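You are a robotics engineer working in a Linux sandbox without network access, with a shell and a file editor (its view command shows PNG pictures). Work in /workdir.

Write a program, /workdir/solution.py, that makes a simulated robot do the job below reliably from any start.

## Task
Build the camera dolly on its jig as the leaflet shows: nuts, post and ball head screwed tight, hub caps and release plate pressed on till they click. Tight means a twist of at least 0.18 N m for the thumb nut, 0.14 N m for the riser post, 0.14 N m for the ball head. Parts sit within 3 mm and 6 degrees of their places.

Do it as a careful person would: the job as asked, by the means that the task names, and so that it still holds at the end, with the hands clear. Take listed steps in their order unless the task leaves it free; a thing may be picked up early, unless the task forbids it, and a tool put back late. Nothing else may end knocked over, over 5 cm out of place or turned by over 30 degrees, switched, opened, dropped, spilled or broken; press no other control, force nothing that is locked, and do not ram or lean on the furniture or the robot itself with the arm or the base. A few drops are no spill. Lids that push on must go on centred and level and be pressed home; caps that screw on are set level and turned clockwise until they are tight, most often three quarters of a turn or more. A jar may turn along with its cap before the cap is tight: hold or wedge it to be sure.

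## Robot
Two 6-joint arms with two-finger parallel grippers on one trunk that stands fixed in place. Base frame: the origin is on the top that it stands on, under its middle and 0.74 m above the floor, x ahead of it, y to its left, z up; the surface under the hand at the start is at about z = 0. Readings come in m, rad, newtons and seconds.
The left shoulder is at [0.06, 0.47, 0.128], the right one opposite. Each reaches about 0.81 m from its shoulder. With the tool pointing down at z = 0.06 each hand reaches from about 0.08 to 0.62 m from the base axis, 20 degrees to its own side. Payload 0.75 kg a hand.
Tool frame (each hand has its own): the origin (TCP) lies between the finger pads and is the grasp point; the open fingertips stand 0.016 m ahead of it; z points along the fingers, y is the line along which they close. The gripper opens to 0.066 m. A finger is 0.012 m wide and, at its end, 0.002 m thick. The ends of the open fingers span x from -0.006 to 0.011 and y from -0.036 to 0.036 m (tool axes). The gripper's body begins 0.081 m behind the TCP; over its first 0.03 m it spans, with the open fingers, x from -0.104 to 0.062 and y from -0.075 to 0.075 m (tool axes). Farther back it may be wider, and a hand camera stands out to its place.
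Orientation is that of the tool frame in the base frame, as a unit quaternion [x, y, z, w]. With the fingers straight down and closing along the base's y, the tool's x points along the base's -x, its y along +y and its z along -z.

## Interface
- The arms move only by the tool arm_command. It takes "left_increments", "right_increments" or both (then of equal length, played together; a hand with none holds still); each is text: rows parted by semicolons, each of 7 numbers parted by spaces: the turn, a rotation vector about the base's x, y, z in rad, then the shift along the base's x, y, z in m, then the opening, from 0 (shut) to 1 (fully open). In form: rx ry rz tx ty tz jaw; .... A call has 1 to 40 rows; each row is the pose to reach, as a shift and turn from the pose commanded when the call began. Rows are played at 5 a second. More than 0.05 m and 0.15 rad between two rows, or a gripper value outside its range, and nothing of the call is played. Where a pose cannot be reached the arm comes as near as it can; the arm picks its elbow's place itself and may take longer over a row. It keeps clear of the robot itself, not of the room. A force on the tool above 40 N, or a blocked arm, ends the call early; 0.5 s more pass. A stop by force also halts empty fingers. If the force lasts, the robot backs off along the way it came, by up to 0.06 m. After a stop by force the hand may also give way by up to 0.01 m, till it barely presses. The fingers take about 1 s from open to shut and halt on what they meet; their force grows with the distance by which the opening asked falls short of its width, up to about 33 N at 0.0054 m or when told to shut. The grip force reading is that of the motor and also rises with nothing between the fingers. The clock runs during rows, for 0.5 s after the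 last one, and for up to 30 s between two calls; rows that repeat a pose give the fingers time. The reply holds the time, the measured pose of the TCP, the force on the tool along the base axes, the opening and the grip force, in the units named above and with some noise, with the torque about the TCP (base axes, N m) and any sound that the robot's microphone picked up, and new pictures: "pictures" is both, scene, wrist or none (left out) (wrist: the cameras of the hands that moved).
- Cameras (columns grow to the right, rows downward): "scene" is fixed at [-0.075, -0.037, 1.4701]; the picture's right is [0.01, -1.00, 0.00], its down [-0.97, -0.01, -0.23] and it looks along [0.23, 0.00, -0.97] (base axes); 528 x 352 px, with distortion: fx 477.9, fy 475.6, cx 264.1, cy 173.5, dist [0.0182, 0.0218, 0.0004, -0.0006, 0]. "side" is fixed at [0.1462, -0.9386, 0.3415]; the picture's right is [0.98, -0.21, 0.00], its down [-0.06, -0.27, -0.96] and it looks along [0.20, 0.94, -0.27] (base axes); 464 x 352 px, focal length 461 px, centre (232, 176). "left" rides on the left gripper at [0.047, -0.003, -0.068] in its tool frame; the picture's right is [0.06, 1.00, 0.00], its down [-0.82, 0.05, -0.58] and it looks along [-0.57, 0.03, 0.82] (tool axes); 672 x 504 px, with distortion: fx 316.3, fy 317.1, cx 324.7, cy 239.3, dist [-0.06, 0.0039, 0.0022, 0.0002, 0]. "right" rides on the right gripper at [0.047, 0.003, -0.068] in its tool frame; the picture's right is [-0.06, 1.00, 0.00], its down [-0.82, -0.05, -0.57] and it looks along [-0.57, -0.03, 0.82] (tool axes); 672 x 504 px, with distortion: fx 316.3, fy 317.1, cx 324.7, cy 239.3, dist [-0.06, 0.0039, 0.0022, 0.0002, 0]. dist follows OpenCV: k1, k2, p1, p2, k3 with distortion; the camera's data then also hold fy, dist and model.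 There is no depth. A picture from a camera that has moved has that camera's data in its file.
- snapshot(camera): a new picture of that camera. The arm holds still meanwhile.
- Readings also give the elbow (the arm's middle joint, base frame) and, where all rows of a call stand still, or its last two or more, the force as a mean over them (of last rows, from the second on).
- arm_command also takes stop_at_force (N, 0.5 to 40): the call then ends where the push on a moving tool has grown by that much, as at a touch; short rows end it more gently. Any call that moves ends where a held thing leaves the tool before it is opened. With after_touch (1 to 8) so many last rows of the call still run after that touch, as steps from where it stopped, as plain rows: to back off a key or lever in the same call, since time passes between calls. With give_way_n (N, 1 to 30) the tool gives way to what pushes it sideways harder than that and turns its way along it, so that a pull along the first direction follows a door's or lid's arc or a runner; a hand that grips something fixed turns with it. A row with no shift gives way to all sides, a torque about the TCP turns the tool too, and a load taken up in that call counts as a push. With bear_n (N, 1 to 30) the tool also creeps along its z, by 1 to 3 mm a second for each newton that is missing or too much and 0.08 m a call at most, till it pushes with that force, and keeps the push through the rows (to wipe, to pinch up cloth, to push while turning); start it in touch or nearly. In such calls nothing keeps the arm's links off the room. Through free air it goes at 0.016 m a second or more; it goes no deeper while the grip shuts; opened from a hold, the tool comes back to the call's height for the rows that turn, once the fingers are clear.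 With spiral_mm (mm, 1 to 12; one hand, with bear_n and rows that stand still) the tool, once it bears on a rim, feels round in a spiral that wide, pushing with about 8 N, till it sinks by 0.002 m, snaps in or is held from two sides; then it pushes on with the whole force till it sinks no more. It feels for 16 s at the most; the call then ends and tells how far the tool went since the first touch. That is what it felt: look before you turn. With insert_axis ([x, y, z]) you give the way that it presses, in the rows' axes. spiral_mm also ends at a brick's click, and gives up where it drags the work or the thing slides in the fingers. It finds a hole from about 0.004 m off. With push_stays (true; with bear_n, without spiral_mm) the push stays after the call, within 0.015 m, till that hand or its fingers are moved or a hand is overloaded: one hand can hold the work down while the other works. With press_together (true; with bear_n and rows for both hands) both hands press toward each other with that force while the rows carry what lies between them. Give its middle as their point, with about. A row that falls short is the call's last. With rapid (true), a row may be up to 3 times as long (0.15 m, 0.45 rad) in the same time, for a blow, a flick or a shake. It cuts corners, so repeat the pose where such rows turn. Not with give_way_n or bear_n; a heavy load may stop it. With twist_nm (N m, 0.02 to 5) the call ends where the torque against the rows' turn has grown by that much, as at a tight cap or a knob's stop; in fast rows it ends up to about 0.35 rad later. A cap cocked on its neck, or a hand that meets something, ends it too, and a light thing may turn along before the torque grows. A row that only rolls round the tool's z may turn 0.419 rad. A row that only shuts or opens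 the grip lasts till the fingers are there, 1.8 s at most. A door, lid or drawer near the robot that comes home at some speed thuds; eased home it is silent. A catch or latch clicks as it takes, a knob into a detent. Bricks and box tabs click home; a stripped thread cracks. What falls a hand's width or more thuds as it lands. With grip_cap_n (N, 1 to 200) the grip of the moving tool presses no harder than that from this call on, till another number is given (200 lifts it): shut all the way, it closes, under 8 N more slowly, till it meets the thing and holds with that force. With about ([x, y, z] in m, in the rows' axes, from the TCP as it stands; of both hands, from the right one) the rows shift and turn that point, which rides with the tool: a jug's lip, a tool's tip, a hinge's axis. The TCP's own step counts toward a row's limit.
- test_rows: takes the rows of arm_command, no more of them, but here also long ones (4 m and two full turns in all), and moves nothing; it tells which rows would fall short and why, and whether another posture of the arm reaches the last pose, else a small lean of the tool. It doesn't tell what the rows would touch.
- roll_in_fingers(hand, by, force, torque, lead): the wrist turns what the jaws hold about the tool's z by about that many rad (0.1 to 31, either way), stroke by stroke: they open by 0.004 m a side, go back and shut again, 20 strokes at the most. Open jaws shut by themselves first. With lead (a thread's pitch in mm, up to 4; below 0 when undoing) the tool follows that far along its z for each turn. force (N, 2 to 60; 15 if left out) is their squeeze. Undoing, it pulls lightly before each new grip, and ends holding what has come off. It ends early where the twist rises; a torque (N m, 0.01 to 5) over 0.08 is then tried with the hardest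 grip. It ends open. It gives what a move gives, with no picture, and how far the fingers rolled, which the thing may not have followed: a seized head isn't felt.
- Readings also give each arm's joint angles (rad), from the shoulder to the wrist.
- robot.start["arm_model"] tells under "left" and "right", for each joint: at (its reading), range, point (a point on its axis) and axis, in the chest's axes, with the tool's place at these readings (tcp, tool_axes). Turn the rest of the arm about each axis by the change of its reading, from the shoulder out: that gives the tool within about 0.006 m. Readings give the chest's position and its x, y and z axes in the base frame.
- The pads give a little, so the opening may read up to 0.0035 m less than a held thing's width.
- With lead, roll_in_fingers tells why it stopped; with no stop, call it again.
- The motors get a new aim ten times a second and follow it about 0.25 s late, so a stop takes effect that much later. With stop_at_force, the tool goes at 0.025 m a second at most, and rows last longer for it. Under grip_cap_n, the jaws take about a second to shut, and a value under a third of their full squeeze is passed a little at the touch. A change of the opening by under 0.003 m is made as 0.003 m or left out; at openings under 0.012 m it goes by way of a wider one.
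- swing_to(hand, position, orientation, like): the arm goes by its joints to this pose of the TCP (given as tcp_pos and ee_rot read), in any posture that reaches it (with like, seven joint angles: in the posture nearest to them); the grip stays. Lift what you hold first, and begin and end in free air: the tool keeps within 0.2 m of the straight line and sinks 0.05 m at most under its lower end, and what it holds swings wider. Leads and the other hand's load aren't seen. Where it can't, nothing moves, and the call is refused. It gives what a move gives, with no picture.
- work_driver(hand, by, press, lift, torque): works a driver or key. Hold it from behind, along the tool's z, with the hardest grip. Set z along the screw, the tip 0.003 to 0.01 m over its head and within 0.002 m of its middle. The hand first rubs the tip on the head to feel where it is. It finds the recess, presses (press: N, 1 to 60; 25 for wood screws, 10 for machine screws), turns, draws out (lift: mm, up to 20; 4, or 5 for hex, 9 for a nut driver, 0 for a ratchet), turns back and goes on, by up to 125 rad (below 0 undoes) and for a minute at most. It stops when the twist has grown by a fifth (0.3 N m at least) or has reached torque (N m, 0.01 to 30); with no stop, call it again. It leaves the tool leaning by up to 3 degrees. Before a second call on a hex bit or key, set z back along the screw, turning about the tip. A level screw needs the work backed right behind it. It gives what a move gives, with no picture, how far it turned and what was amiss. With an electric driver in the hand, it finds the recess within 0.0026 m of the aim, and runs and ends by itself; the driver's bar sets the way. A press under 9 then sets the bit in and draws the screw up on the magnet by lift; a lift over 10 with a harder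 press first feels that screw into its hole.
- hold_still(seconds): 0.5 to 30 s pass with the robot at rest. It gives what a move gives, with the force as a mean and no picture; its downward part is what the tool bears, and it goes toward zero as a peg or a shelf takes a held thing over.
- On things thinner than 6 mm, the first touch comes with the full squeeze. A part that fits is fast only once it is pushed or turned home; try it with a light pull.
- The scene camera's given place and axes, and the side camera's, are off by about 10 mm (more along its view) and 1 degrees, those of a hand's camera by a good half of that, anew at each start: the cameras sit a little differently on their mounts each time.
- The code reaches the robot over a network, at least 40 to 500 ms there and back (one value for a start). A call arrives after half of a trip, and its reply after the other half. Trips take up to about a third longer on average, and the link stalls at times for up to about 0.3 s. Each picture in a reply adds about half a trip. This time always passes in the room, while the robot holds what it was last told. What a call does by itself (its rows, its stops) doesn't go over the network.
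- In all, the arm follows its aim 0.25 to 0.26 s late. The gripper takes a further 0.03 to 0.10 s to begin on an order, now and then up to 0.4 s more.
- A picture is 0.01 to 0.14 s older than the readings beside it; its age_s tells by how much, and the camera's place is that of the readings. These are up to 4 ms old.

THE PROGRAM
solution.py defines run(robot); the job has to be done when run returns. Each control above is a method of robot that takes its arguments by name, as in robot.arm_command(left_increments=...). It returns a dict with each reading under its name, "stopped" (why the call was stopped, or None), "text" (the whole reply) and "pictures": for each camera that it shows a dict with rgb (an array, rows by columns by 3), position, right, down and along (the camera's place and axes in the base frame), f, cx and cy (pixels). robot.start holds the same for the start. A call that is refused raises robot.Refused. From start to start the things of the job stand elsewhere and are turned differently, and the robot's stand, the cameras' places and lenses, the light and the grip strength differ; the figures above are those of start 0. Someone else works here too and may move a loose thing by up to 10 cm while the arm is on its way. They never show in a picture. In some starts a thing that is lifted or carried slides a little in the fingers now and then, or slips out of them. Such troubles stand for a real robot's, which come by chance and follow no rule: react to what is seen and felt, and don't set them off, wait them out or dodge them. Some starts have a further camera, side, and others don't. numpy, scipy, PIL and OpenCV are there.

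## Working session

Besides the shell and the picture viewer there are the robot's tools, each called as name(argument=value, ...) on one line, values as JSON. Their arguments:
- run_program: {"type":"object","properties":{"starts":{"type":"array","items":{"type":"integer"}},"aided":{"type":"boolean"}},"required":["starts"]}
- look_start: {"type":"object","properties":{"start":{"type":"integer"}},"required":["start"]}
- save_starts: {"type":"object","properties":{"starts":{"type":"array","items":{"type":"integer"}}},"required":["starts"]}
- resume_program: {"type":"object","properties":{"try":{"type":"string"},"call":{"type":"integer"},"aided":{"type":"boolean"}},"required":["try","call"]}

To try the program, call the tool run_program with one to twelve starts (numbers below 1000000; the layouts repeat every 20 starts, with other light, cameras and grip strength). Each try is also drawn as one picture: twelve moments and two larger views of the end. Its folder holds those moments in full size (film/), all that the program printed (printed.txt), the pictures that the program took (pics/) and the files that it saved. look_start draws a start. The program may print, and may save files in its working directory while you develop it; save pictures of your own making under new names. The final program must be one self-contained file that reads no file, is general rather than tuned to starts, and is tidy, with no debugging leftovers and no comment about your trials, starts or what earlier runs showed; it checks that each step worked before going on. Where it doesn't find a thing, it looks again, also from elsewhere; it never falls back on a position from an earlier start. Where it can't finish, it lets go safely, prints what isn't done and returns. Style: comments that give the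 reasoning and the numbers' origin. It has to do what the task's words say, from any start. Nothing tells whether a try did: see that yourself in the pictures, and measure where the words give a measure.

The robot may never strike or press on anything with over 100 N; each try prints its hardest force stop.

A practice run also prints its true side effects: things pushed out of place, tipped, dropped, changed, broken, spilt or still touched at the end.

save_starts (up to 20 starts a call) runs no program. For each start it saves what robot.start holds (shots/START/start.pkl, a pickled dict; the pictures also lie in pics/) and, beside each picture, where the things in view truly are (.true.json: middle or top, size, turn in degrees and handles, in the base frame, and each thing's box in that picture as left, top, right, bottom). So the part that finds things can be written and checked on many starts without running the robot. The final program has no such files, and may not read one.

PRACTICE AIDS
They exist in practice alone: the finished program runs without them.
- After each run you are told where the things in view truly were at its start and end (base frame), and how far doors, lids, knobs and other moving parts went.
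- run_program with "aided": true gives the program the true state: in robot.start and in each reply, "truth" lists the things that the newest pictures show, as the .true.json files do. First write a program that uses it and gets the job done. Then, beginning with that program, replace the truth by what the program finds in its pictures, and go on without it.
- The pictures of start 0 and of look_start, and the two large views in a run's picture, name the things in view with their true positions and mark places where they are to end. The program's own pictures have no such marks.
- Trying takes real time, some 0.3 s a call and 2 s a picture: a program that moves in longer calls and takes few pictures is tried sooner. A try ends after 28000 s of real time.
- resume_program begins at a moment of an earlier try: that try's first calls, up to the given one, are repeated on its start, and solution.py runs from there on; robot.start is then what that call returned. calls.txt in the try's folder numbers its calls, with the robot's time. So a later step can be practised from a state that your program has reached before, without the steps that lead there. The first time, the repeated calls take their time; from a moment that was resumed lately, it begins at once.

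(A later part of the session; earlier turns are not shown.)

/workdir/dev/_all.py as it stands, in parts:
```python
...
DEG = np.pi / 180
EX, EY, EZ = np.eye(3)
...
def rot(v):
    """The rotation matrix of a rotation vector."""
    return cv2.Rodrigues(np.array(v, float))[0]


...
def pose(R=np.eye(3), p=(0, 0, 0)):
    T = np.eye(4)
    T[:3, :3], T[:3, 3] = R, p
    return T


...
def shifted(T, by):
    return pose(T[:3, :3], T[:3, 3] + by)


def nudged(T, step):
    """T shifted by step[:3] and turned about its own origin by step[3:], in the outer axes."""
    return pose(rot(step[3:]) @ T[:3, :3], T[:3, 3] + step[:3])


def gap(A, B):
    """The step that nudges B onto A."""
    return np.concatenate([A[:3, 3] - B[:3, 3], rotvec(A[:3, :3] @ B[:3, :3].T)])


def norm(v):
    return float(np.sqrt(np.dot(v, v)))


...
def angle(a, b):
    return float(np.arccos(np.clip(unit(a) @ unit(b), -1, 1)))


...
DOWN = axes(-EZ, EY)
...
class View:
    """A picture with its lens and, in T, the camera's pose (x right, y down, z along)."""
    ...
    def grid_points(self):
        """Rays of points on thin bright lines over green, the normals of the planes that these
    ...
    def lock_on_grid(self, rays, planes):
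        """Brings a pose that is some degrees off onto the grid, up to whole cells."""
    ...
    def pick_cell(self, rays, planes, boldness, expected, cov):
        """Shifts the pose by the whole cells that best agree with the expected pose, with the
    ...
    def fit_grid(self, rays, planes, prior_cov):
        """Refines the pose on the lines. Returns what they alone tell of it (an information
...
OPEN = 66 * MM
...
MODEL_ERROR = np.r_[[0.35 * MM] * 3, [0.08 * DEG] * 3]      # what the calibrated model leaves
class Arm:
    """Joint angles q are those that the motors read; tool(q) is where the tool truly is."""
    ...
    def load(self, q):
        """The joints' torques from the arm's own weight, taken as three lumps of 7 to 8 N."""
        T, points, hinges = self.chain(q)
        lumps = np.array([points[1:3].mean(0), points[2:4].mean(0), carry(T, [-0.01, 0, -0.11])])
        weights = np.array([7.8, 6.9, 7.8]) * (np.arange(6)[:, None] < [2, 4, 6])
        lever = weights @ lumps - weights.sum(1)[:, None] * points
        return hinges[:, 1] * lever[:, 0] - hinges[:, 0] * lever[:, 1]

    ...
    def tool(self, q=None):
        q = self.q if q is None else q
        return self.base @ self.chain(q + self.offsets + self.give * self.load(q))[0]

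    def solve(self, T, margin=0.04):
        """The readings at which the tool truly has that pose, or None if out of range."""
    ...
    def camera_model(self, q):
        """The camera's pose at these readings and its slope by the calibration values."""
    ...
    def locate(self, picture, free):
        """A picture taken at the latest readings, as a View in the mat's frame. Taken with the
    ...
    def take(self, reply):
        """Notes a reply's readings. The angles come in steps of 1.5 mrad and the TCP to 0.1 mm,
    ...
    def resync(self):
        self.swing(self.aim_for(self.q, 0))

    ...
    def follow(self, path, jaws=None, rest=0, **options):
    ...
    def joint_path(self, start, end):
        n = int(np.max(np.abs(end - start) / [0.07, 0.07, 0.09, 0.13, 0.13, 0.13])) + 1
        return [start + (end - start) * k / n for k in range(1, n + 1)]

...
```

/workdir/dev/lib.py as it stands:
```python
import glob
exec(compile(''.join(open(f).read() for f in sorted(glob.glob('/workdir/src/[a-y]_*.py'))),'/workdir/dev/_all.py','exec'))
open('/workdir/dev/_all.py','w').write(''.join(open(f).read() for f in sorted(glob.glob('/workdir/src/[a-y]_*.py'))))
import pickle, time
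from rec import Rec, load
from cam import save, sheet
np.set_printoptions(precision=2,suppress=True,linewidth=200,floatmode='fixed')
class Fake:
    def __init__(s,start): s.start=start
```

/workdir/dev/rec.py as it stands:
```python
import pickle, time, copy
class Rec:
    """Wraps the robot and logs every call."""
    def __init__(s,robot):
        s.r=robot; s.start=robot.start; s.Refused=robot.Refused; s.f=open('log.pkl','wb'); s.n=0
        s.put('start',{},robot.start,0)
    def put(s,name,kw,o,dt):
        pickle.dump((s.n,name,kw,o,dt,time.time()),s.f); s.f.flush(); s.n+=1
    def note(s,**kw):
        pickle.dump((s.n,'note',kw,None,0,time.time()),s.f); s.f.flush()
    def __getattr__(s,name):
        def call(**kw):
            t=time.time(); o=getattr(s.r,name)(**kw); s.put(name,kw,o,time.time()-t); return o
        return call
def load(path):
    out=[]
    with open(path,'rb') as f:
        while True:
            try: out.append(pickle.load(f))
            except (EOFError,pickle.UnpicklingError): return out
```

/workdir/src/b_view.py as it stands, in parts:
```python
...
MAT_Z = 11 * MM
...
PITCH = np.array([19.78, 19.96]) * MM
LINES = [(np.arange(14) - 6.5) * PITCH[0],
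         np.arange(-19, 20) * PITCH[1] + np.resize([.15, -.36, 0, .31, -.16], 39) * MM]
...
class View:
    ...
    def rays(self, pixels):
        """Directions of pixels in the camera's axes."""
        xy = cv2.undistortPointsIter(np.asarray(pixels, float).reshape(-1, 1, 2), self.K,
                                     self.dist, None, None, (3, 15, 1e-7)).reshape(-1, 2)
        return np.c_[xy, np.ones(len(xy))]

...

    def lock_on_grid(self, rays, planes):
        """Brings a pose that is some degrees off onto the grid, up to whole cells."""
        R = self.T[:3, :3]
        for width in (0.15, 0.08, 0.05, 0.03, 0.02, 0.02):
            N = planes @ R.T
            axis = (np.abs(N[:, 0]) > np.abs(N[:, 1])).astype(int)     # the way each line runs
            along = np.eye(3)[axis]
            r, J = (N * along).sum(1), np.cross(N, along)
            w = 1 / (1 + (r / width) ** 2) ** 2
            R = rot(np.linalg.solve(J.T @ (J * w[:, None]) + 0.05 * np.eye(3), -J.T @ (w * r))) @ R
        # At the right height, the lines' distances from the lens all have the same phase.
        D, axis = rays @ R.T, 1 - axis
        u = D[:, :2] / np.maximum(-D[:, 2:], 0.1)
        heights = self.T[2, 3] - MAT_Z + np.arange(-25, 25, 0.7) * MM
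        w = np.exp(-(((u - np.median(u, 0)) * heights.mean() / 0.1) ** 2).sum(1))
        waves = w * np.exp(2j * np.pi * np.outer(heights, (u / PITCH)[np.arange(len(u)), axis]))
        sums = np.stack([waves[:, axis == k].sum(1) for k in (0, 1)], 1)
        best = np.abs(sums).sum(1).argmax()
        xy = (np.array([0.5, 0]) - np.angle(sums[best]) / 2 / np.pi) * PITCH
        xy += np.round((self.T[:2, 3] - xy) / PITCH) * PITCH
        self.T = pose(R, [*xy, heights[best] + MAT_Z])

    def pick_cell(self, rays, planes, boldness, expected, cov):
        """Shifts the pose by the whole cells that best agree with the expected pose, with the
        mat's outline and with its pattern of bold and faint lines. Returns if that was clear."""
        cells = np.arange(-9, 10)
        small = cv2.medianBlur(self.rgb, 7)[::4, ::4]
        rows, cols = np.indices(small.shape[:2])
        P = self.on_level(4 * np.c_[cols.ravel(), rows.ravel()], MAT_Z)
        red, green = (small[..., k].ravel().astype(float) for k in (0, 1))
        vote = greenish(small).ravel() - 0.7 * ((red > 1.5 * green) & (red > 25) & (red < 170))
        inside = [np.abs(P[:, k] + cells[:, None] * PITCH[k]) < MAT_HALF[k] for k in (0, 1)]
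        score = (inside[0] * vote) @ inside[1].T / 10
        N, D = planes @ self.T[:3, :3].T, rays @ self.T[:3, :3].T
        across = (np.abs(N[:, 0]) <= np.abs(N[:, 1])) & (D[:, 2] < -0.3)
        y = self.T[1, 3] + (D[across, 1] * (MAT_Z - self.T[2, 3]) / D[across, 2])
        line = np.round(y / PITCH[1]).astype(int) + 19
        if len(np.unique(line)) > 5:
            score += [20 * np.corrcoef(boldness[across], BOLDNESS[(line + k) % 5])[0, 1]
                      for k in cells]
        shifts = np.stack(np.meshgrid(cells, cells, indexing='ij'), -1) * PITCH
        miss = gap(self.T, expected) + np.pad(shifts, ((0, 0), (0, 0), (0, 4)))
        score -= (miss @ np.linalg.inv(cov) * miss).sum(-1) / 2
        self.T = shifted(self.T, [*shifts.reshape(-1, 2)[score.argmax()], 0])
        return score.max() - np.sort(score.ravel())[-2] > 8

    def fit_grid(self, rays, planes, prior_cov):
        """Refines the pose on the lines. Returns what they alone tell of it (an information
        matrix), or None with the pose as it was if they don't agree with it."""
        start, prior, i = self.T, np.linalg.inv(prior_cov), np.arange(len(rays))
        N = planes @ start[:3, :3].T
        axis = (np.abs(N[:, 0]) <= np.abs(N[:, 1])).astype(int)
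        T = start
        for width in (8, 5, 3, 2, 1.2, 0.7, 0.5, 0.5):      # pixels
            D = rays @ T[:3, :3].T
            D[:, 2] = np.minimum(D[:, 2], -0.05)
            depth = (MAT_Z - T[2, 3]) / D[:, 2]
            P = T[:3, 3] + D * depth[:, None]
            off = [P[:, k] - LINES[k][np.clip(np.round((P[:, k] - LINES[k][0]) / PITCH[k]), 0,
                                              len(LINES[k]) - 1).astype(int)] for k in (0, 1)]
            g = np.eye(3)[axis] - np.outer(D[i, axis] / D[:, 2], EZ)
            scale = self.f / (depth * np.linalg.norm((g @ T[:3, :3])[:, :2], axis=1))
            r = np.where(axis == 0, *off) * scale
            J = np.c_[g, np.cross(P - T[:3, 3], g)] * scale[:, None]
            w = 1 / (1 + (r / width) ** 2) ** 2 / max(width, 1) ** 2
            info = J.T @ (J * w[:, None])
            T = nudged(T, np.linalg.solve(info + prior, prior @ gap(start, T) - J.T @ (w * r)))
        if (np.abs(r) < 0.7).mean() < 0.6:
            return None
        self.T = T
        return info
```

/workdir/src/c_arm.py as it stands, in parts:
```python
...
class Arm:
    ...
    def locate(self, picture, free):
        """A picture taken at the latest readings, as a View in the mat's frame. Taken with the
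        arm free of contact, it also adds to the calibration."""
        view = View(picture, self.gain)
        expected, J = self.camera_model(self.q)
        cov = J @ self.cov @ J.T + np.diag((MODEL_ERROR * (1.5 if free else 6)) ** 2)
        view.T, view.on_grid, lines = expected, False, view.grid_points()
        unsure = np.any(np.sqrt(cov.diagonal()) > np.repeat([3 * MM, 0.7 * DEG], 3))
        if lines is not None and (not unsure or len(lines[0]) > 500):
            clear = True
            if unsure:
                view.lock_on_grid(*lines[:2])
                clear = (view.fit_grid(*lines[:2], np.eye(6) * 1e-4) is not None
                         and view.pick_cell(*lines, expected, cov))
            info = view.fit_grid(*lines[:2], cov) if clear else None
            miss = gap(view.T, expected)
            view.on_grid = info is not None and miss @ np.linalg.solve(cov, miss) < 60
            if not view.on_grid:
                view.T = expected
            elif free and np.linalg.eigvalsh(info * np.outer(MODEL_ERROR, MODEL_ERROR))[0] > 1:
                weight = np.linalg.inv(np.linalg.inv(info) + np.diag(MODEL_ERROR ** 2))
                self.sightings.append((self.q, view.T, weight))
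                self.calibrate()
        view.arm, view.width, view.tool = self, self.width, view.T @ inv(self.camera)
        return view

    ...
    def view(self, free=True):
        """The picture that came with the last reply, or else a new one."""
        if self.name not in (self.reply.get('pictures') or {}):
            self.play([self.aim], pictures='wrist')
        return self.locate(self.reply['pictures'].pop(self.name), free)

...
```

View /workdir/v/a.png

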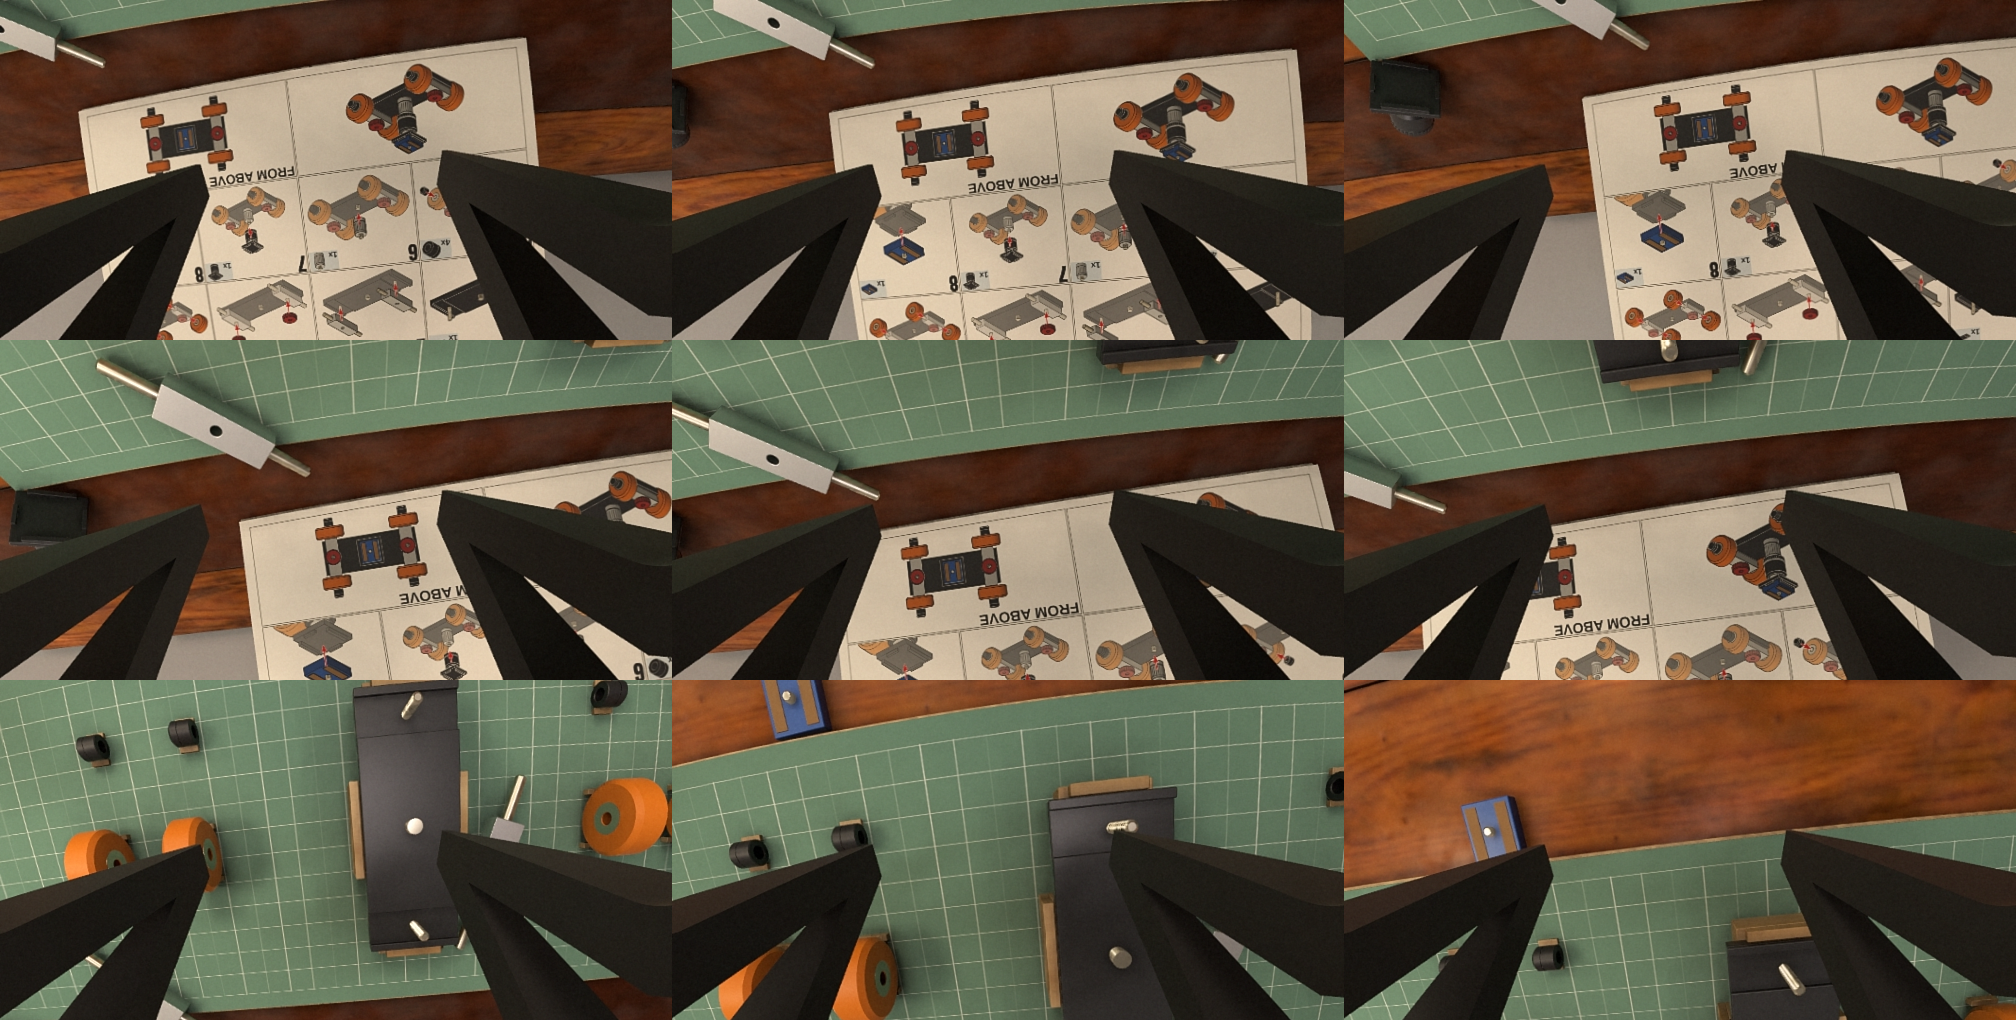

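View /workdir/v/b.png

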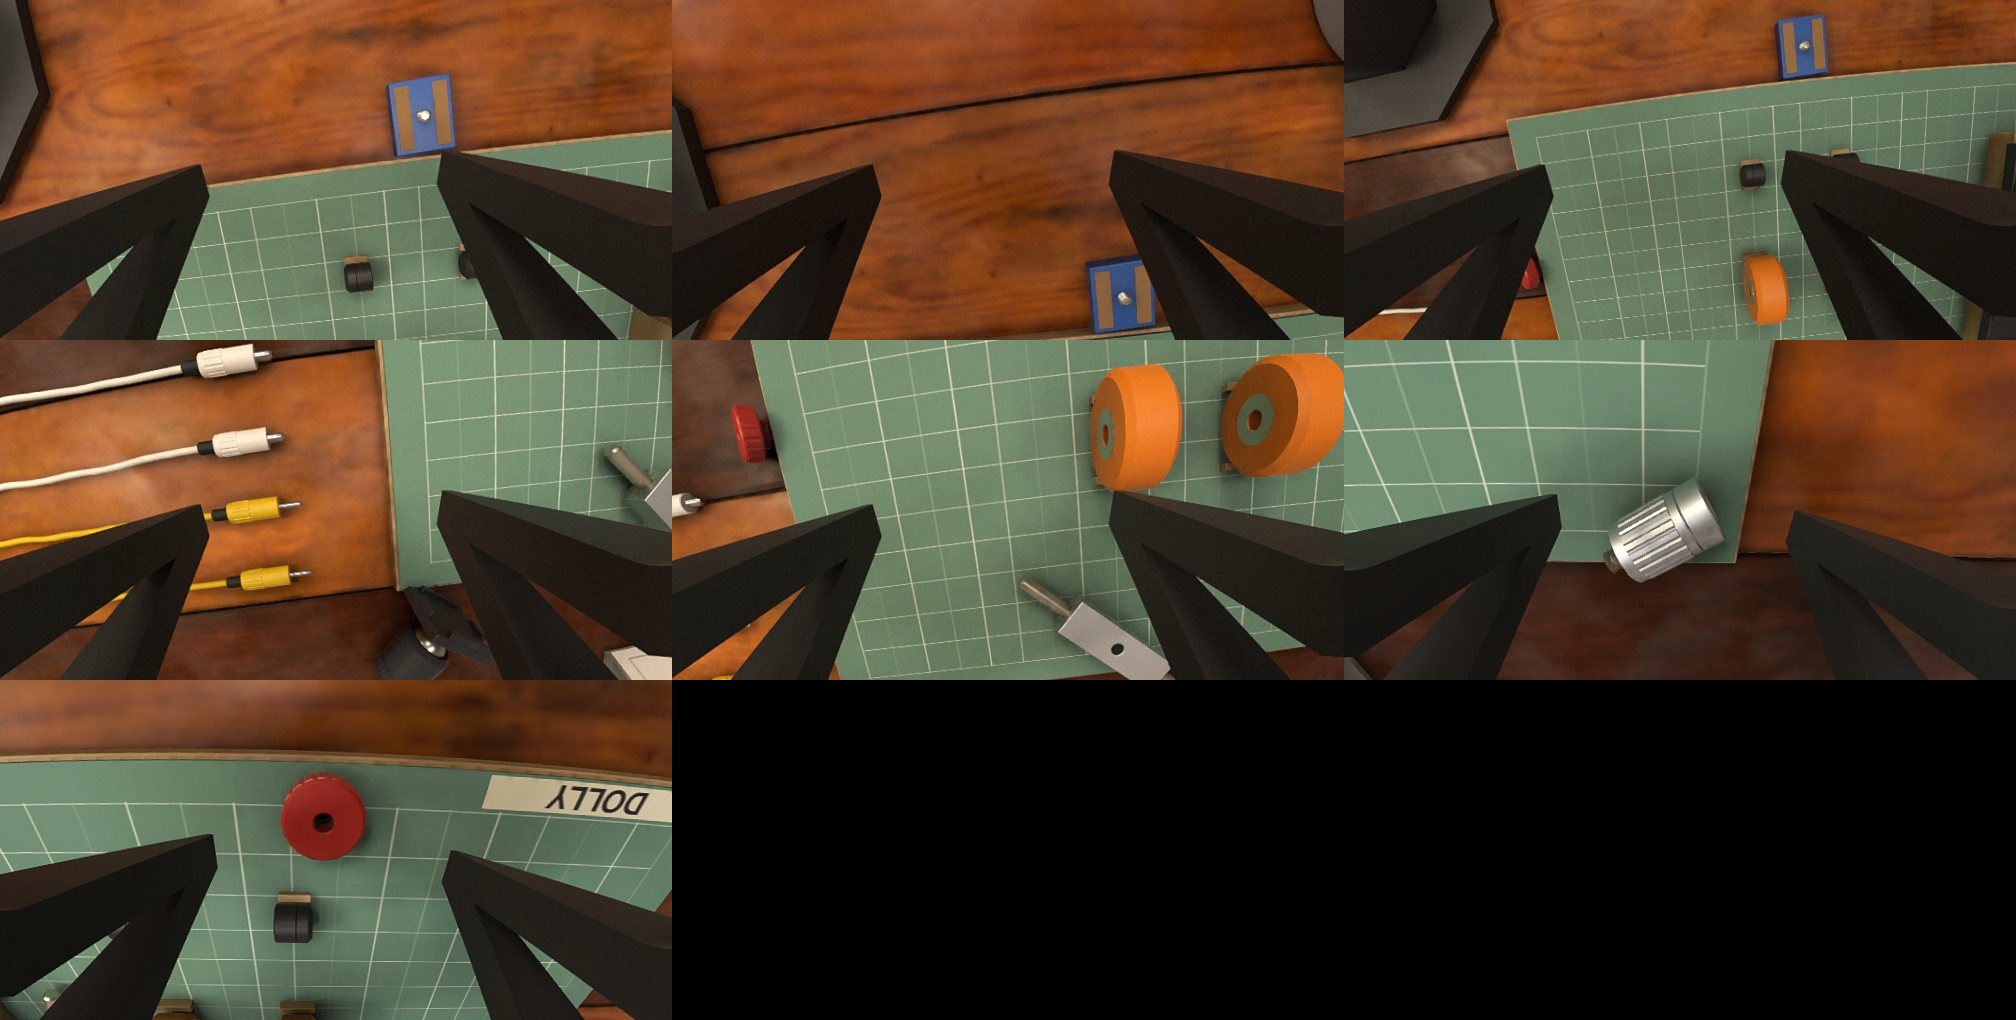

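```bash
cd /workdir && cat > dev/t1.py <<'EOF'
from lib import *
import json
for s in range(20):
    st=pickle.load(open(f'/workdir/shots/{s}/start.pkl','rb'))
    tr={t['name']:t for t in json.load(open(f'/workdir/shots/{s}/pics/000_scene.true.json'))['things']}
    deck=np.array(tr['dolly deck']['centre']) if 'dolly deck' in tr else np.zeros(3)
    for h in ('left','right'):
        a=Arm(Fake(st),h); v=View(st['pictures'][h],a.gain)
        exp,J=a.camera_model(a.q); cov=J@a.cov@J.T+np.diag((MODEL_ERROR*1.5)**2); v.T=exp
        L=v.grid_points()
        if L is None: print(s,h,'none'); continue
        v.lock_on_grid(*L[:2]); ok=v.fit_grid(*L[:2],np.eye(6)*1e-4)
        clear=v.pick_cell(*L,exp,cov); info=v.fit_grid(*L[:2],cov)
        m=gap(v.T,exp); true=np.r_[-deck[:2]-a.first_guess[18:20]]
        print(s,h,len(L[0]),'fit',ok is not None,'clear',clear,'fit2',info is not None,'err',(m[:2]-true)*1e3,m[2].round(4),m[3:]/DEG,'maha %.0f'%(m@np.linalg.solve(cov,m)),
              None if info is None else '%.2f'%np.linalg.eigvalsh(info*np.outer(MODEL_ERROR,MODEL_ERROR))[0], st[h+'_tcp_pos'][0],deck[0])
EOF
cd dev && python t1.py
```

```text
0 left 2143 fit False clear True fit2 False err [ 19.27 -84.48] -0.0152 [ 9.77 -0.99  0.70] maha 21 None 0.3179 0.315
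0 right 2120 fit True clear True fit2 True err [7.50 1.57] -0.0001 [ 0.88  1.44 -2.54] maha 1 0.46 0.2816 0.315
1 left 2430 fit False clear False fit2 False err [ 15.60 -39.85] -0.0033 [6.87 4.87 0.59] maha 13 None 0.3258 0.315
1 right 2252 fit False clear False fit2 False err [ 6.68 51.84] 0.0002 [-7.37  1.64 -0.83] maha 11 None 0.3409 0.315
2 left 2393 fit False clear True fit2 False err [ 11.97 -24.60] -0.0019 [ 4.52  1.72 -0.59] maha 4 None 0.3126 0.365
2 right 2537 fit True clear True fit2 True err [ 6.35 -3.88] 0.0006 [-5.37  0.32 -0.69] maha 6 0.95 0.3202 0.365
3 left 1915 fit False clear False fit2 False err [ 13.72 -92.68] -0.0005 [11.50  1.89  2.31] maha 26 None 0.3292 0.315
3 right 2143 fit True clear True fit2 True err [2.65 2.23] -0.0062 [ 1.12 -1.36 -5.58] maha 4 0.52 0.332 0.315
4 left 2303 fit False clear True fit2 False err [ 11.65 -87.88] -0.004 [ 5.57  3.52 -0.33] maha 8 None 0.3214 0.315
4 right 2315 fit False clear False fit2 False err [ 8.62 81.39] -0.0068 [-6.26  0.61 -0.45] maha 10 None 0.3265 0.315
5 left 2034 fit False clear True fit2 False err [ 16.98 -79.99] 0.0009 [9.04 1.97 0.28] maha 16 None 0.3436 0.315
5 right 2150 fit False clear False fit2 False err [14.45 52.58] -0.0019 [-7.05  1.42  0.02] maha 14 None 0.3321 0.315
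6 left 2596 fit False clear False fit2 True err [-0.69  8.29] 0.0029 [-1.30 -0.49  2.14] maha 1 0.37 0.3475 0.315
6 right 2366 fit False clear False fit2 False err [ 8.97 74.51] -0.0096 [-6.37  1.44  0.30] maha 8 None 0.3483 0.315
7 left 1749 fit True clear True fit2 True err [7.43 9.22] -0.0061 [ 2.84 -3.07 -4.03] maha 6 0.26 0.3387 0.315
7 right 2371 fit False clear True fit2 False err [11.70 49.50] 0.0002 [-6.20  2.59  0.37] maha 8 None 0.351 0.315
8 left 2569 fit True clear True fit2 True err [ 2.97 -0.77] 0.0125 [ 1.51 -0.41  1.86] maha 5 0.32 0.3247 0.315
8 right 2463 fit False clear False fit2 False err [ 5.33 74.08] -0.0075 [-7.36  1.59 -0.89] maha 16 None 0.3058 0.315
9 left 1562 fit True clear True fit2 True err [ 1.57 -0.22] -0.0015 [ 2.85 -2.39 -1.12] maha 5 0.16 0.3533 0.365
9 right 1834 fit True clear True fit2 True err [2.58 9.08] -0.0001 [-0.79 -1.61 -5.84] maha 3 0.44 0.3507 0.365
10 left 1759 fit True clear True fit2 True err [-7.57 -4.70] 0.0093 [-0.49 -0.99 -2.41] maha 2 0.30 0.3392 0.315
10 right 2183 fit False clear False fit2 False err [ 7.63 86.64] -0.0124 [-7.62  1.04 -1.13] maha 12 None 0.3364 0.315
11 left 2011 fit False clear False fit2 False err [ 13.06 -35.14] 0.0002 [ 5.79  2.22 -0.15] maha 10 None 0.2877 0.315
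11 right 2638 fit True clear True fit2 True err [-6.10  2.34] -0.0051 [ 0.38 -3.46  2.22] maha 6 0.86 0.2807 0.315
12 left 2326 fit True clear True fit2 True err [-3.68  9.78] -0.0006 [-0.82  1.38 -3.74] maha 2 0.90 0.3289 0.365
12 right 2036 fit False clear False fit2 True err [-8.12 -4.87] 0.0064 [-1.15  1.83 -0.03] maha 3 0.87 0.2891 0.365
13 left 1735 fit True clear True fit2 True err [6.59 9.68] 0.0037 [-0.74  4.78  1.74] maha 5 0.44 0.3339 0.365
13 right 2460 fit False clear False fit2 False err [ 9.40 83.61] -0.0082 [-6.08  1.38 -0.17] maha 10 None 0.3334 0.365
14 left 2601 fit False clear False fit2 False err [ 14.10 -44.04] -0.0103 [7.40 1.61 0.12] maha 11 None 0.3197 0.315
14 right 2246 fit False clear False fit2 False err [13.78 95.65] 0.0016 [-7.62  1.35 -0.82] maha 13 None 0.3181 0.315
15 left 2163 fit True clear True fit2 True err [-7.12  8.14] 0.0082 [ 1.57 -0.05 -1.41] maha 2 0.40 0.3252 0.315
15 right 2013 fit True clear True fit2 True err [ 4.58 -4.14] 0.0005 [-0.44  2.12 -3.69] maha 2 0.62 0.2796 0.315
16 left 2405 fit False clear False fit2 False err [  0.33 -66.35] 0.0016 [5.31 2.33 1.32] maha 13 None 0.3099 0.365
16 right 2982 fit True clear True fit2 True err [-2.91 -3.14] 0.0028 [1.49 1.11 4.13] maha 4 1.44 0.3422 0.365
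17 left 2116 fit False clear False fit2 False err [  9.54 -80.79] -0.0117 [3.99 2.60 0.33] maha 5 None 0.2802 0.315
17 right 2294 fit False clear False fit2 False err [16.40 48.22] -0.0145 [-7.15  1.43 -1.21] maha 15 None 0.307 0.315
18 left 2680 fit True clear True fit2 True err [1.25 0.80] -0.0072 [-1.45 -0.78 -3.34] maha 4 1.21 0.3047 0.365
18 right 2064 fit False clear False fit2 False err [ 9.51 35.58] -0.0019 [-3.00  2.97  1.32] maha 4 None 0.3345 0.365
19 left 2801 fit True clear True fit2 True err [ 4.77 15.34] 0.0055 [-1.61  2.92 -4.27] maha 3 0.91 0.3355 0.315
19 right 2412 fit True clear True fit2 True err [ 5.46 -7.07] 0.0043 [1.67 1.40 2.33] maha 2 0.62 0.3368 0.315
```

```bash
cd /workdir && python - <<'EOF'
import re
s=open('src/b_view.py').read()
a=s.index('    def lock_on_grid'); b=s.index('    def pick_cell')
new='''    def lock_on_grid(self, rays, planes):
        """Brings a pose that is some degrees off onto the grid, up to whole cells: first on a
        small patch, where a wrong tilt does little harm, then on more and more of it."""
        for width in (0.15, 0.08, 0.04):
            N = planes @ self.T[:3, :3].T
            axis = (np.abs(N[:, 0]) <= np.abs(N[:, 1])).astype(int)    # what each line measures
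            r, J = np.where(axis == 0, N[:, 1], N[:, 0]), np.where(axis == 0, N[:, 0], -N[:, 1])
            w = 1 / (1 + (r / width) ** 2) ** 2
            self.T = nudged(self.T, [0, 0, 0, 0, 0, -(w * J) @ r / ((w * J) @ J)])
        D = rays @ self.T[:3, :3].T
        u = D[:, :2] / np.maximum(-D[:, 2:], 0.1)
        heights = self.T[2, 3] - MAT_Z + np.arange(-30, 30, 1.5) * MM
        apart = np.linalg.norm(u - u[::len(u) // 60, None], axis=2) * heights.mean()
        apart = apart[(apart < 0.05).sum(1).argmax()]
        # At the right height, the lines' distances from the lens all have the same phase.
        waves = np.exp(2j * np.pi * np.outer(heights, (u / PITCH)[np.arange(len(u)), axis])
                       - (apart / 0.04) ** 2)
        sums = np.stack([waves[:, axis == k].sum(1) for k in (0, 1)], 1)
        best = np.abs(sums).sum(1).argmax()
        xy = (np.array([0.5, 0]) - np.angle(sums[best]) / 2 / np.pi) * PITCH
        xy += np.round((self.T[:2, 3] - xy) / PITCH) * PITCH
        self.T = pose(self.T[:3, :3], [*xy, heights[best] + MAT_Z])
        for radius in (0.04, 0.06, 0.09, 0.14, 0.22, 1):
            near = apart < radius
            fitted = self.fit_grid(rays[near], planes[near], np.diag([4e-4] * 3 + [2e-3] * 3), 9)
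        return fitted is not None

'''
s=s[:a]+new+s[b:]
s=s.replace('''    def fit_grid(self, rays, planes, prior_cov):
''','''    def fit_grid(self, rays, planes, prior_cov, spare=0):
''').replace('''        matrix), or None with the pose as it was if they don't agree with it."""''','''        matrix), or None with the pose as it was if they don't agree with it. While the cell is
        in doubt, spare lines are allowed for beyond the printed ones."""''')
s=s.replace('''            off = [P[:, k] - LINES[k][np.clip(np.round((P[:, k] - LINES[k][0]) / PITCH[k]), 0,
                                              len(LINES[k]) - 1).astype(int)] for k in (0, 1)]
''','''            off = []
            for k, lines in enumerate(LINES):
                n = np.clip(np.round((P[:, k] - lines[0]) / PITCH[k]), -spare,
                            len(lines) - 1 + spare).astype(int)
                off.append(P[:, k] - (lines[0] + n * PITCH[k] if spare else lines[n]))
''').replace("if (np.abs(r) < 0.7).mean() < 0.6:","if (np.abs(r) < (1.3 if spare else 0.7)).mean() < 0.6:")
open('src/b_view.py','w').write(s)
s=open('src/c_arm.py').read()
s=s.replace('''                view.lock_on_grid(*lines[:2])
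                clear = (view.fit_grid(*lines[:2], np.eye(6) * 1e-4) is not None
                         and view.pick_cell(*lines, expected, cov))
''','''                clear = view.lock_on_grid(*lines[:2]) and view.pick_cell(*lines, expected, cov)
''').replace("[0] > 1:","[0] > 0.1:")
s=s.replace('''            clear = True
            if unsure:
                clear = view.lock_on_grid(*lines[:2]) and view.pick_cell(*lines, expected, cov)
''','''            clear = not unsure or (view.lock_on_grid(*lines[:2])
                                   and view.pick_cell(*lines, expected, cov))
''')
open('src/c_arm.py','w').write(s)
s=open('dev/t1.py').read()
s=s.replace("v.lock_on_grid(*L[:2]); ok=v.fit_grid(*L[:2],np.eye(6)*1e-4)","ok=v.lock_on_grid(*L[:2]) or None")
open('dev/t1.py','w').write(s)
EOF
cd dev && python t1.py
```

```text
0 left 2143 fit True clear True fit2 True err [ 7.18 -4.03] -0.0037 [ 1.80 -3.12  1.29] maha 3 0.64 0.3179 0.315
0 right 2120 fit True clear True fit2 True err [7.50 1.57] -0.0001 [ 0.88  1.44 -2.54] maha 1 0.46 0.2816 0.315
1 left 2430 fit True clear True fit2 True err [6.10 5.69] 0.0013 [1.98 3.18 1.22] maha 3 0.71 0.3258 0.315
1 right 2252 fit True clear True fit2 True err [-4.13 -1.71] 0.0035 [-1.08 -0.24 -1.45] maha 1 0.65 0.3409 0.315
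2 left 2393 fit True clear True fit2 True err [1.13 0.15] -0.0022 [-0.04 -0.35 -0.16] maha 1 0.89 0.3126 0.365
2 right 2537 fit True clear True fit2 True err [ 6.35 -3.88] 0.0006 [-5.37  0.32 -0.69] maha 6 0.95 0.3202 0.365
3 left 1915 fit True clear True fit2 True err [1.01 0.61] 0.0009 [ 1.50 -0.17  2.98] maha 1 0.45 0.3292 0.315
3 right 2143 fit True clear True fit2 True err [2.65 2.23] -0.0062 [ 1.12 -1.36 -5.58] maha 4 0.52 0.332 0.315
4 left 2303 fit True clear True fit2 True err [ 0.39 -1.00] 0.0016 [-3.13  1.40 -0.07] maha 2 0.58 0.3214 0.315
4 right 2315 fit True clear True fit2 True err [-0.92  3.73] 0.0019 [ 0.99 -1.08 -1.12] maha 1 0.72 0.3265 0.315
5 left 2034 fit True clear True fit2 True err [3.32 5.32] 0.0035 [ 0.69 -0.50  0.70] maha 2 0.41 0.3436 0.315
5 right 2150 fit True clear True fit2 True err [ 4.09 -5.12] -0.0037 [-0.07 -0.49 -0.39] maha 2 0.48 0.3321 0.315
6 left 2596 fit True clear True fit2 True err [-0.82  8.30] 0.0029 [-1.31 -0.51  2.14] maha 1 0.37 0.3475 0.315
6 right 2366 fit True clear True fit2 True err [0.47 4.74] -0.0038 [-0.58 -0.12 -0.11] maha 1 0.64 0.3483 0.315
7 left 1749 fit True clear True fit2 True err [7.42 9.22] -0.0061 [ 2.84 -3.07 -4.03] maha 6 0.26 0.3387 0.315
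7 right 2371 fit True clear True fit2 True err [-0.04  3.62] 0.0026 [-1.36  0.45 -0.02] maha 2 0.64 0.351 0.315
8 left 2569 fit True clear True fit2 True err [ 2.97 -0.77] 0.0125 [ 1.51 -0.41  1.86] maha 5 0.32 0.3247 0.315
8 right 2463 fit True clear True fit2 True err [-3.86 -2.86] -0.0008 [-0.26  0.02 -1.38] maha 2 1.04 0.3058 0.315
9 left 1562 fit True clear True fit2 True err [ 1.55 -0.22] -0.0015 [ 2.85 -2.40 -1.12] maha 5 0.16 0.3533 0.365
9 right 1834 fit True clear True fit2 True err [2.58 9.08] -0.0001 [-0.79 -1.61 -5.84] maha 3 0.44 0.3507 0.365
10 left 1759 fit True clear True fit2 True err [-7.57 -4.70] 0.0093 [-0.49 -0.99 -2.41] maha 2 0.30 0.3392 0.315
10 right 2183 fit True clear True fit2 True err [0.60 2.23] -0.0044 [ 1.00 -0.22 -1.87] maha 1 0.55 0.3364 0.315
11 left 2011 fit True clear True fit2 True err [-2.82  0.64] 0.0024 [ 0.39 -0.09  0.55] maha 2 0.37 0.2877 0.315
11 right 2638 fit True clear True fit2 True err [-6.10  2.34] -0.0051 [ 0.38 -3.46  2.22] maha 6 0.86 0.2807 0.315
12 left 2326 fit True clear True fit2 True err [-3.68  9.78] -0.0006 [-0.82  1.38 -3.74] maha 2 0.90 0.3289 0.365
12 right 2036 fit True clear True fit2 True err [-8.27 -5.07] 0.0064 [-1.12  1.80 -0.02] maha 3 1.04 0.2891 0.365
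13 left 1735 fit True clear True fit2 True err [6.59 9.68] 0.0037 [-0.74  4.78  1.74] maha 5 0.44 0.3339 0.365
13 right 2460 fit True clear True fit2 True err [0.72 8.29] 0.0018 [ 0.35 -0.08 -0.84] maha 1 0.82 0.3334 0.365
14 left 2601 fit True clear True fit2 True err [2.79 4.44] -0.0062 [ 1.93 -0.47  0.56] maha 1 0.97 0.3197 0.315
14 right 2246 fit True clear True fit2 True err [ 1.80 14.87] 0.0009 [-0.04 -0.76 -1.39] maha 0 0.70 0.3181 0.315
15 left 2163 fit True clear True fit2 True err [-7.13  8.14] 0.0082 [ 1.57 -0.05 -1.41] maha 2 0.40 0.3252 0.315
15 right 2013 fit True clear True fit2 True err [ 4.58 -4.14] 0.0005 [-0.44  2.12 -3.69] maha 2 0.62 0.2796 0.315
16 left 2405 fit True clear True fit2 True err [-8.34  0.66] 0.0052 [0.24 0.81 1.82] maha 3 1.08 0.3099 0.365
16 right 2982 fit True clear True fit2 True err [-2.91 -3.14] 0.0028 [1.49 1.11 4.13] maha 4 1.44 0.3422 0.365
17 left 2116 fit True clear True fit2 True err [ 0.56 -0.12] -0.0065 [-3.19  1.05  0.93] maha 6 0.46 0.2802 0.315
17 right 2294 fit True clear True fit2 True err [8.40 0.69] -0.0092 [-1.72  0.01 -1.72] maha 3 0.75 0.307 0.315
18 left 2680 fit True clear True fit2 True err [1.25 0.80] -0.0072 [-1.45 -0.78 -3.34] maha 4 1.21 0.3047 0.365
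18 right 2064 fit True clear True fit2 True err [-1.01 -7.30] -0.002 [1.28 0.94 0.93] maha 1 1.06 0.3345 0.365
19 left 2801 fit True clear True fit2 True err [ 4.76 15.34] 0.0055 [-1.61  2.92 -4.27] maha 3 0.91 0.3355 0.315
19 right 2412 fit True clear True fit2 True err [ 5.46 -7.07] 0.0043 [1.67 1.40 2.33] maha 2 0.62 0.3368 0.315
```

```bash
cd /workdir && cat > dev/t2.py <<'EOF'
from lib import *
for s in (0,2,5):
    log=load(f'/workdir/runs/004_start{s}/log.pkl'); st=log[0][3]
    arms={h:Arm(Fake(st),h) for h in ('left','right')}
    out={h:[] for h in arms}
    for n,name,kw,o,dt,tm in log:
        if o is None or 'left_tcp_pos' not in o: continue
        for h,a in arms.items():
            if h in (o.get('pictures') or {}):
                a.take(o); exp=a.camera_model(a.q)[0]; v=a.locate(o['pictures'][h],True); m=gap(v.T,exp)
                out[h].append('%.1f'%(norm(m[:3])*1e3) if v.on_grid else '-')
    for h,a in arms.items(): print(s,h,' '.join(out[h])); print('   ',a.calibration*1e3)
EOF
cd dev && python t2.py; cat ../runs/004_start0/solution.py
```

```text
0 left 31.0 8.3 0.8 1.4 0.5 0.4 0.7 0.6 0.5 0.2
    [   1.18   -0.97    1.89  -67.00   -2.48   35.17    0.00    0.13   -0.22    5.50    2.02   -0.10   -6.81   -0.58    1.55    8.14   -0.49   -0.98 -324.49  -26.33   -0.29    1.09    0.29  -19.84]
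0 right 34.9 2.0 0.6 0.3 0.3 0.5 0.5 0.2 0.2 0.3 0.1 0.1 0.1 0.1 0.2 0.1 0.2 4.8 0.9 0.3 0.3 0.7 0.4 0.7 0.2 0.3
    [  -0.08    3.48    1.28   35.71   -4.10   43.82    0.00   -0.11   -0.91    3.61    2.15    0.27   -8.07    1.04    1.79    3.33   -1.87    1.19 -311.24  -26.44    0.40    0.16   -1.83  -11.19]
2 left 57.1 1.0 0.7 0.3 0.4 0.7 0.7 1.1 0.4 0.6
    [   1.12   -0.66   -4.89   -0.38    4.22   -1.73    0.00   -0.21    0.20    0.91    5.80   -0.14   -2.05   -1.20    4.29    0.66   -6.96    0.17 -366.11   26.34    0.37   -0.06    1.40   -0.36]
2 right 43.9 0.8 0.9 0.7 0.5 0.5 0.6 0.3 0.5 0.3 0.4 0.2 0.2 0.2 0.2 0.1 0.0 0.8 3.1 0.8 2.1 0.8 1.3 1.3 1.2 0.8
    [   1.90    4.31    2.40  -60.65   67.33   22.48    0.00   -0.19   -0.13    7.59   -2.64    0.06    0.18   -1.74   -1.55   -3.36   10.19    0.85 -360.86   25.68   -0.87   -4.18   -1.32   19.72]
5 left 86.5 6.4 1.3 0.3 0.8 1.1 0.3 0.3 0.5 0.3
    [  -0.20   -1.48    1.28   -5.50   -1.58   12.12    0.00   -0.08    0.32    4.56    1.08   -0.08   -3.89    5.43   -2.94   -9.10   -2.77   -0.84 -316.14   75.70    0.03    0.24   -0.90   -2.26]
5 right 73.1 1.0 0.6 0.7 0.5 0.3 0.1 0.4 0.3 0.3 0.4 0.2 0.2 0.2 0.2 0.2 0.1 6.9 0.5 1.2 0.9 0.7 1.1 0.4 0.8 0.8
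    [  -0.25    2.51   -1.68   -7.16    2.96    7.86    0.00   -0.04   -0.76    4.05    3.49    0.10   -4.02   -5.29    4.11   -2.21   -3.93    0.70 -316.64   74.94   -0.65    0.59   -1.44    2.71]
import sys; sys.path.insert(0,'/workdir/dev')
from kin import *; from rec import Rec
def run(robot):
    robot=Rec(robot); cmd={}
    rng=np.random.default_rng(int(robot.start['left_tcp_pos'][0]*1e4))
    def swing(h,T):
        o=robot.swing_to(hand=h,position=list(T[:3,3]),orientation=list(Rot.from_matrix(T[:3,:3]).as_quat())); cmd[h]=T
        robot.note(h=h,cmd=T); return o
    def play(h,Ts,jaw=1,pic='none',**kw):
        T0=cmd[h]
        rows=[' '.join('%.6f'%v for v in [*logR(T[:3,:3]@T0[:3,:3].T),*(T[:3,3]-T0[:3,3]),jaw]) for T in Ts]
        o=robot.arm_command(**{h+'_increments':';'.join(rows)},pictures=pic,**kw); cmd[h]=Ts[-1]
        robot.note(h=h,cmd=cmd[h]); return o
    def go(h,T,jaw=1,pic='none',hold=0):
        T0=cmd[h]; d=T[:3,3]-T0[:3,3]; r=logR(T[:3,:3]@T0[:3,:3].T)
        n=int(max(np.ceil(np.linalg.norm(d)/0.04),np.ceil(np.linalg.norm(r)/0.14),1))
        return play(h,[pose(rot(r*k/n)@T0[:3,:3],T0[:3,3]+d*k/n) for k in range(1,n+1)]+[T]*hold,jaw,pic)
    o=swing('left',pose(DOWN,[0.27,0.33,0.2])); print(o['text'])
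    o=swing('right',pose(DOWN,[0.3,-0.15,0.14])); print(o['text'])
    h='right'; q0=ik(h,cmd[h])
    # play of the motors: all joints step together
    for a in [0,.004,.008,.012,.016,.02,.03,.04,.036,.032,.028,.024,.02,.016,.012,.008,0,-.02,-.016,-.012,-.008,-.004,0,.004,.008]:
        go(h,fk(h,q0+a*np.array([1,1,-1,1,1,1])))
    for k in range(4): robot.hold_still(seconds=2)
    for j in range(6):
        for a in (.05,0,-.05,0):
            go(h,fk(h,q0+a*np.eye(6)[j]),pic='wrist' if a==0 else 'none')
    for jaw in (0.6,0.3,0,1):
        go(h,cmd[h],jaw,'wrist',3)
    for h,s in (('right',-1),('left',1)):
        k=0
        while k<9:
            T=pose(rot([rng.uniform(-.4,.4),rng.uniform(-.3,.3),0])@Rz(rng.uniform(-1.2,1.2))@DOWN,[rng.uniform(.2,.38),s*rng.uniform(.02,.3),rng.uniform(.1,.16)])
            q=ik(h,T)
            if q is None or q[2]<.5 or abs(q[5])>2.8: continue
            go(h,T,pic='wrist'); k+=1
        go(h,pose(DOWN,[0.27,s*0.33,0.2]))
```

```bash
cd /workdir && cat > solution.py <<'EOF'
import sys; sys.path.insert(0,'/workdir/dev')
from lib import *
def run(robot):
    robot=Rec(robot)
    arms={h:Arm(robot,h) for h in ('left','right')}
    deck=[t for t in robot.start['truth'] if t['name']=='dolly deck'][0]['centre']
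    org=np.array([deck[0],deck[1],0])
    for a in arms.values(): a.view(); a.resync()
    def shot(a,tag):
        v=a.view(); robot.note(h=a.name,tag=tag,T=v.T,ok=v.on_grid,q=a.q); return v
    def go(a,T,tag=None,z=0.13):
        q=a.solve(T)
        if q is None: print('no ik',tag); return False
        now=a.tool(); path=[]; last=a.q
        for W in ([shifted(now,EZ*(z-now[2,3]))] if now[2,3]<z-0.01 else [])+([shifted(T,EZ*(z-T[2,3]))] if T[2,3]<z-0.01 else [])+[T]:
            w=a.solve(W)
            if w is None: continue
            path+=a.joint_path(last,w); last=w
        r=a.follow(path,rest=1,pictures='wrist' if tag else 'none')
        if r: print('stopped',tag,r)
        if tag: v=shot(a,tag); robot.note(miss=gap(v.tool,T))
        return True
    def look(a,p,yaw,off,tilt,ztcp,tag):
        R=rot(EZ*yaw*DEG)@rot(-EY*tilt*DEG)@DOWN
        d=R@np.array([-np.sin(off*DEG),0,np.cos(off*DEG)])
        cz=ztcp+(R@a.camera[:3,3])[2]
        c=np.array(p)+d*(cz-p[2])/d[2]
        return go(a,pose(R,c-R@a.camera[:3,3]),tag)
    L,R=arms['left'],arms['right']
    park=lambda a: go(a,pose(DOWN,[-0.05,a.side*0.3,0.18]),'park')
    park(L); park(R)
    for yaw in (0,60,120,-50): look(R,[0,0,0.05],yaw,18,0,0.10,'deck')
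    for yaw in (0,45,90,135): look(R,[-0.03,0,0.04],yaw,50,10,0.10,'deck')
    for yaw in (30,90): look(R,[-0.068,0,0.04],yaw,25,25,0.095,'deck')
    for yaw in (0,90,-80): look(R,[0.005,-0.185,0.03],yaw,35,10,0.095,'wheel')
    for yaw in (0,90,-80): look(R,[-0.08,-0.185,0.02],yaw,28,10,0.065,'cap')
    P=lambda *p: np.array(p)-org
    for yaw in (0,60,-60,110): look(R,P(0.494,-0.363,0.023),yaw,22,0,0.085,'head')
    for yaw in (0,40,-40,-90): look(R,P(0.494,-0.363,0.023),yaw,35,22,0.08,'head')
    for yaw in (0,80,-80): look(R,P(0.291,-0.383,0.012),yaw,25,15,0.055,'nut')
    for yaw in (0,80,-80): look(R,P(0.148,-0.149,0.007),yaw,28,15,0.05,'plate')
    for yaw in (-42,48): look(R,P(0.433,-0.2,0.019),yaw,28,15,0.085,'axle')
    for yaw in (30,-60,120,-110): look(L,P(0.439,0.389,0.024),yaw,25,15,0.06,'post')
    for yaw in (0,90): look(L,P(0.188,0.256,0.018),yaw,35,20,0.055,'nut')
    park(L)
    # the right gripper, seen by the left camera
    for yaw,jaw in ((0,OPEN),(90,OPEN),(90,0.025),(-45,0.025)):
        R.jaw=jaw
        go(R,pose(rot(EZ*yaw*DEG)@DOWN,[-0.04,-0.03,0.10]),'self')
        look(L,[-0.04,-0.03,0.13],-90,42,35,0.16,'grip')
        robot.note(other=R.tool(),width=R.width)
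EOF
```

```text
(no output)
```

run_program(starts=[0], aided=true)

```text
start 0: the program ran to its end; ended at 230 s after 52 calls; force stops 0; side effects: none; picture: runs/006_start0/film.png
truly, at the start (base frame, m): dolly axle middle [0.35, 0.089, 0.019], turned 161.0 degrees; skate wheel middle [0.32, 0.175, 0.037], turned 0.0 degrees; skate wheel middle [0.32, -0.125, 0.037], turned 0.0 degrees; dolly axle middle [0.433, -0.2, 0.019], turned -132.0 degrees; skate wheel middle [0.32, 0.245, 0.037], turned 0.0 degrees; skate wheel middle [0.32, -0.195, 0.037], turned 0.0 degrees; thumb nut middle [0.188, 0.256, 0.018], turned 120.0 degrees; hub cap middle [0.235, 0.175, 0.019], turned 19.0 degrees; hub cap middle [0.235, -0.125, 0.019], turned 19.0 degrees; thumb nut middle [0.291, -0.383, 0.012], turned 86.0 degrees; hub cap middle [0.235, 0.245, 0.019], turned 19.0 degrees; hub cap middle [0.235, -0.195, 0.019], turned 19.0 degrees; riser post middle [0.439, 0.389, 0.024], turned 122.0 degrees; ball head middle [0.494, -0.363, 0.023], turned -126.0 degrees; release plate middle [0.148, -0.149, 0.007], turned 2.0 degrees; dolly deck middle [0.315, 0.025, 0.051], turned -90.0 degrees
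truly, at the end (base frame, m): dolly axle middle [0.35, 0.089, 0.019], turned 161.0 degrees; skate wheel middle [0.32, 0.175, 0.037], turned 0.0 degrees; skate wheel middle [0.32, -0.125, 0.037], turned 0.0 degrees; dolly axle middle [0.433, -0.2, 0.019], turned -132.0 degrees; skate wheel middle [0.32, 0.245, 0.037], turned 0.0 degrees; skate wheel middle [0.32, -0.195, 0.037], turned 0.0 degrees; thumb nut middle [0.188, 0.256, 0.018], turned 120.0 degrees; hub cap middle [0.235, 0.175, 0.019], turned 19.0 degrees; hub cap middle [0.235, -0.125, 0.019], turned 19.0 degrees; thumb nut middle [0.291, -0.383, 0.012], turned 86.0 degrees; hub cap middle [0.235, 0.245, 0.019], turned 19.0 degrees; hub cap middle [0.235, -0.195, 0.019], turned 19.0 degrees; riser post middle [0.439, 0.389, 0.024], turned 122.0 degrees; ball head middle [0.494, -0.363, 0.023], turned -126.0 degrees; release plate middle [0.148, -0.149, 0.007], turned 2.0 degrees; dolly deck middle [0.315, 0.025, 0.051], turned -90.0 degrees
```

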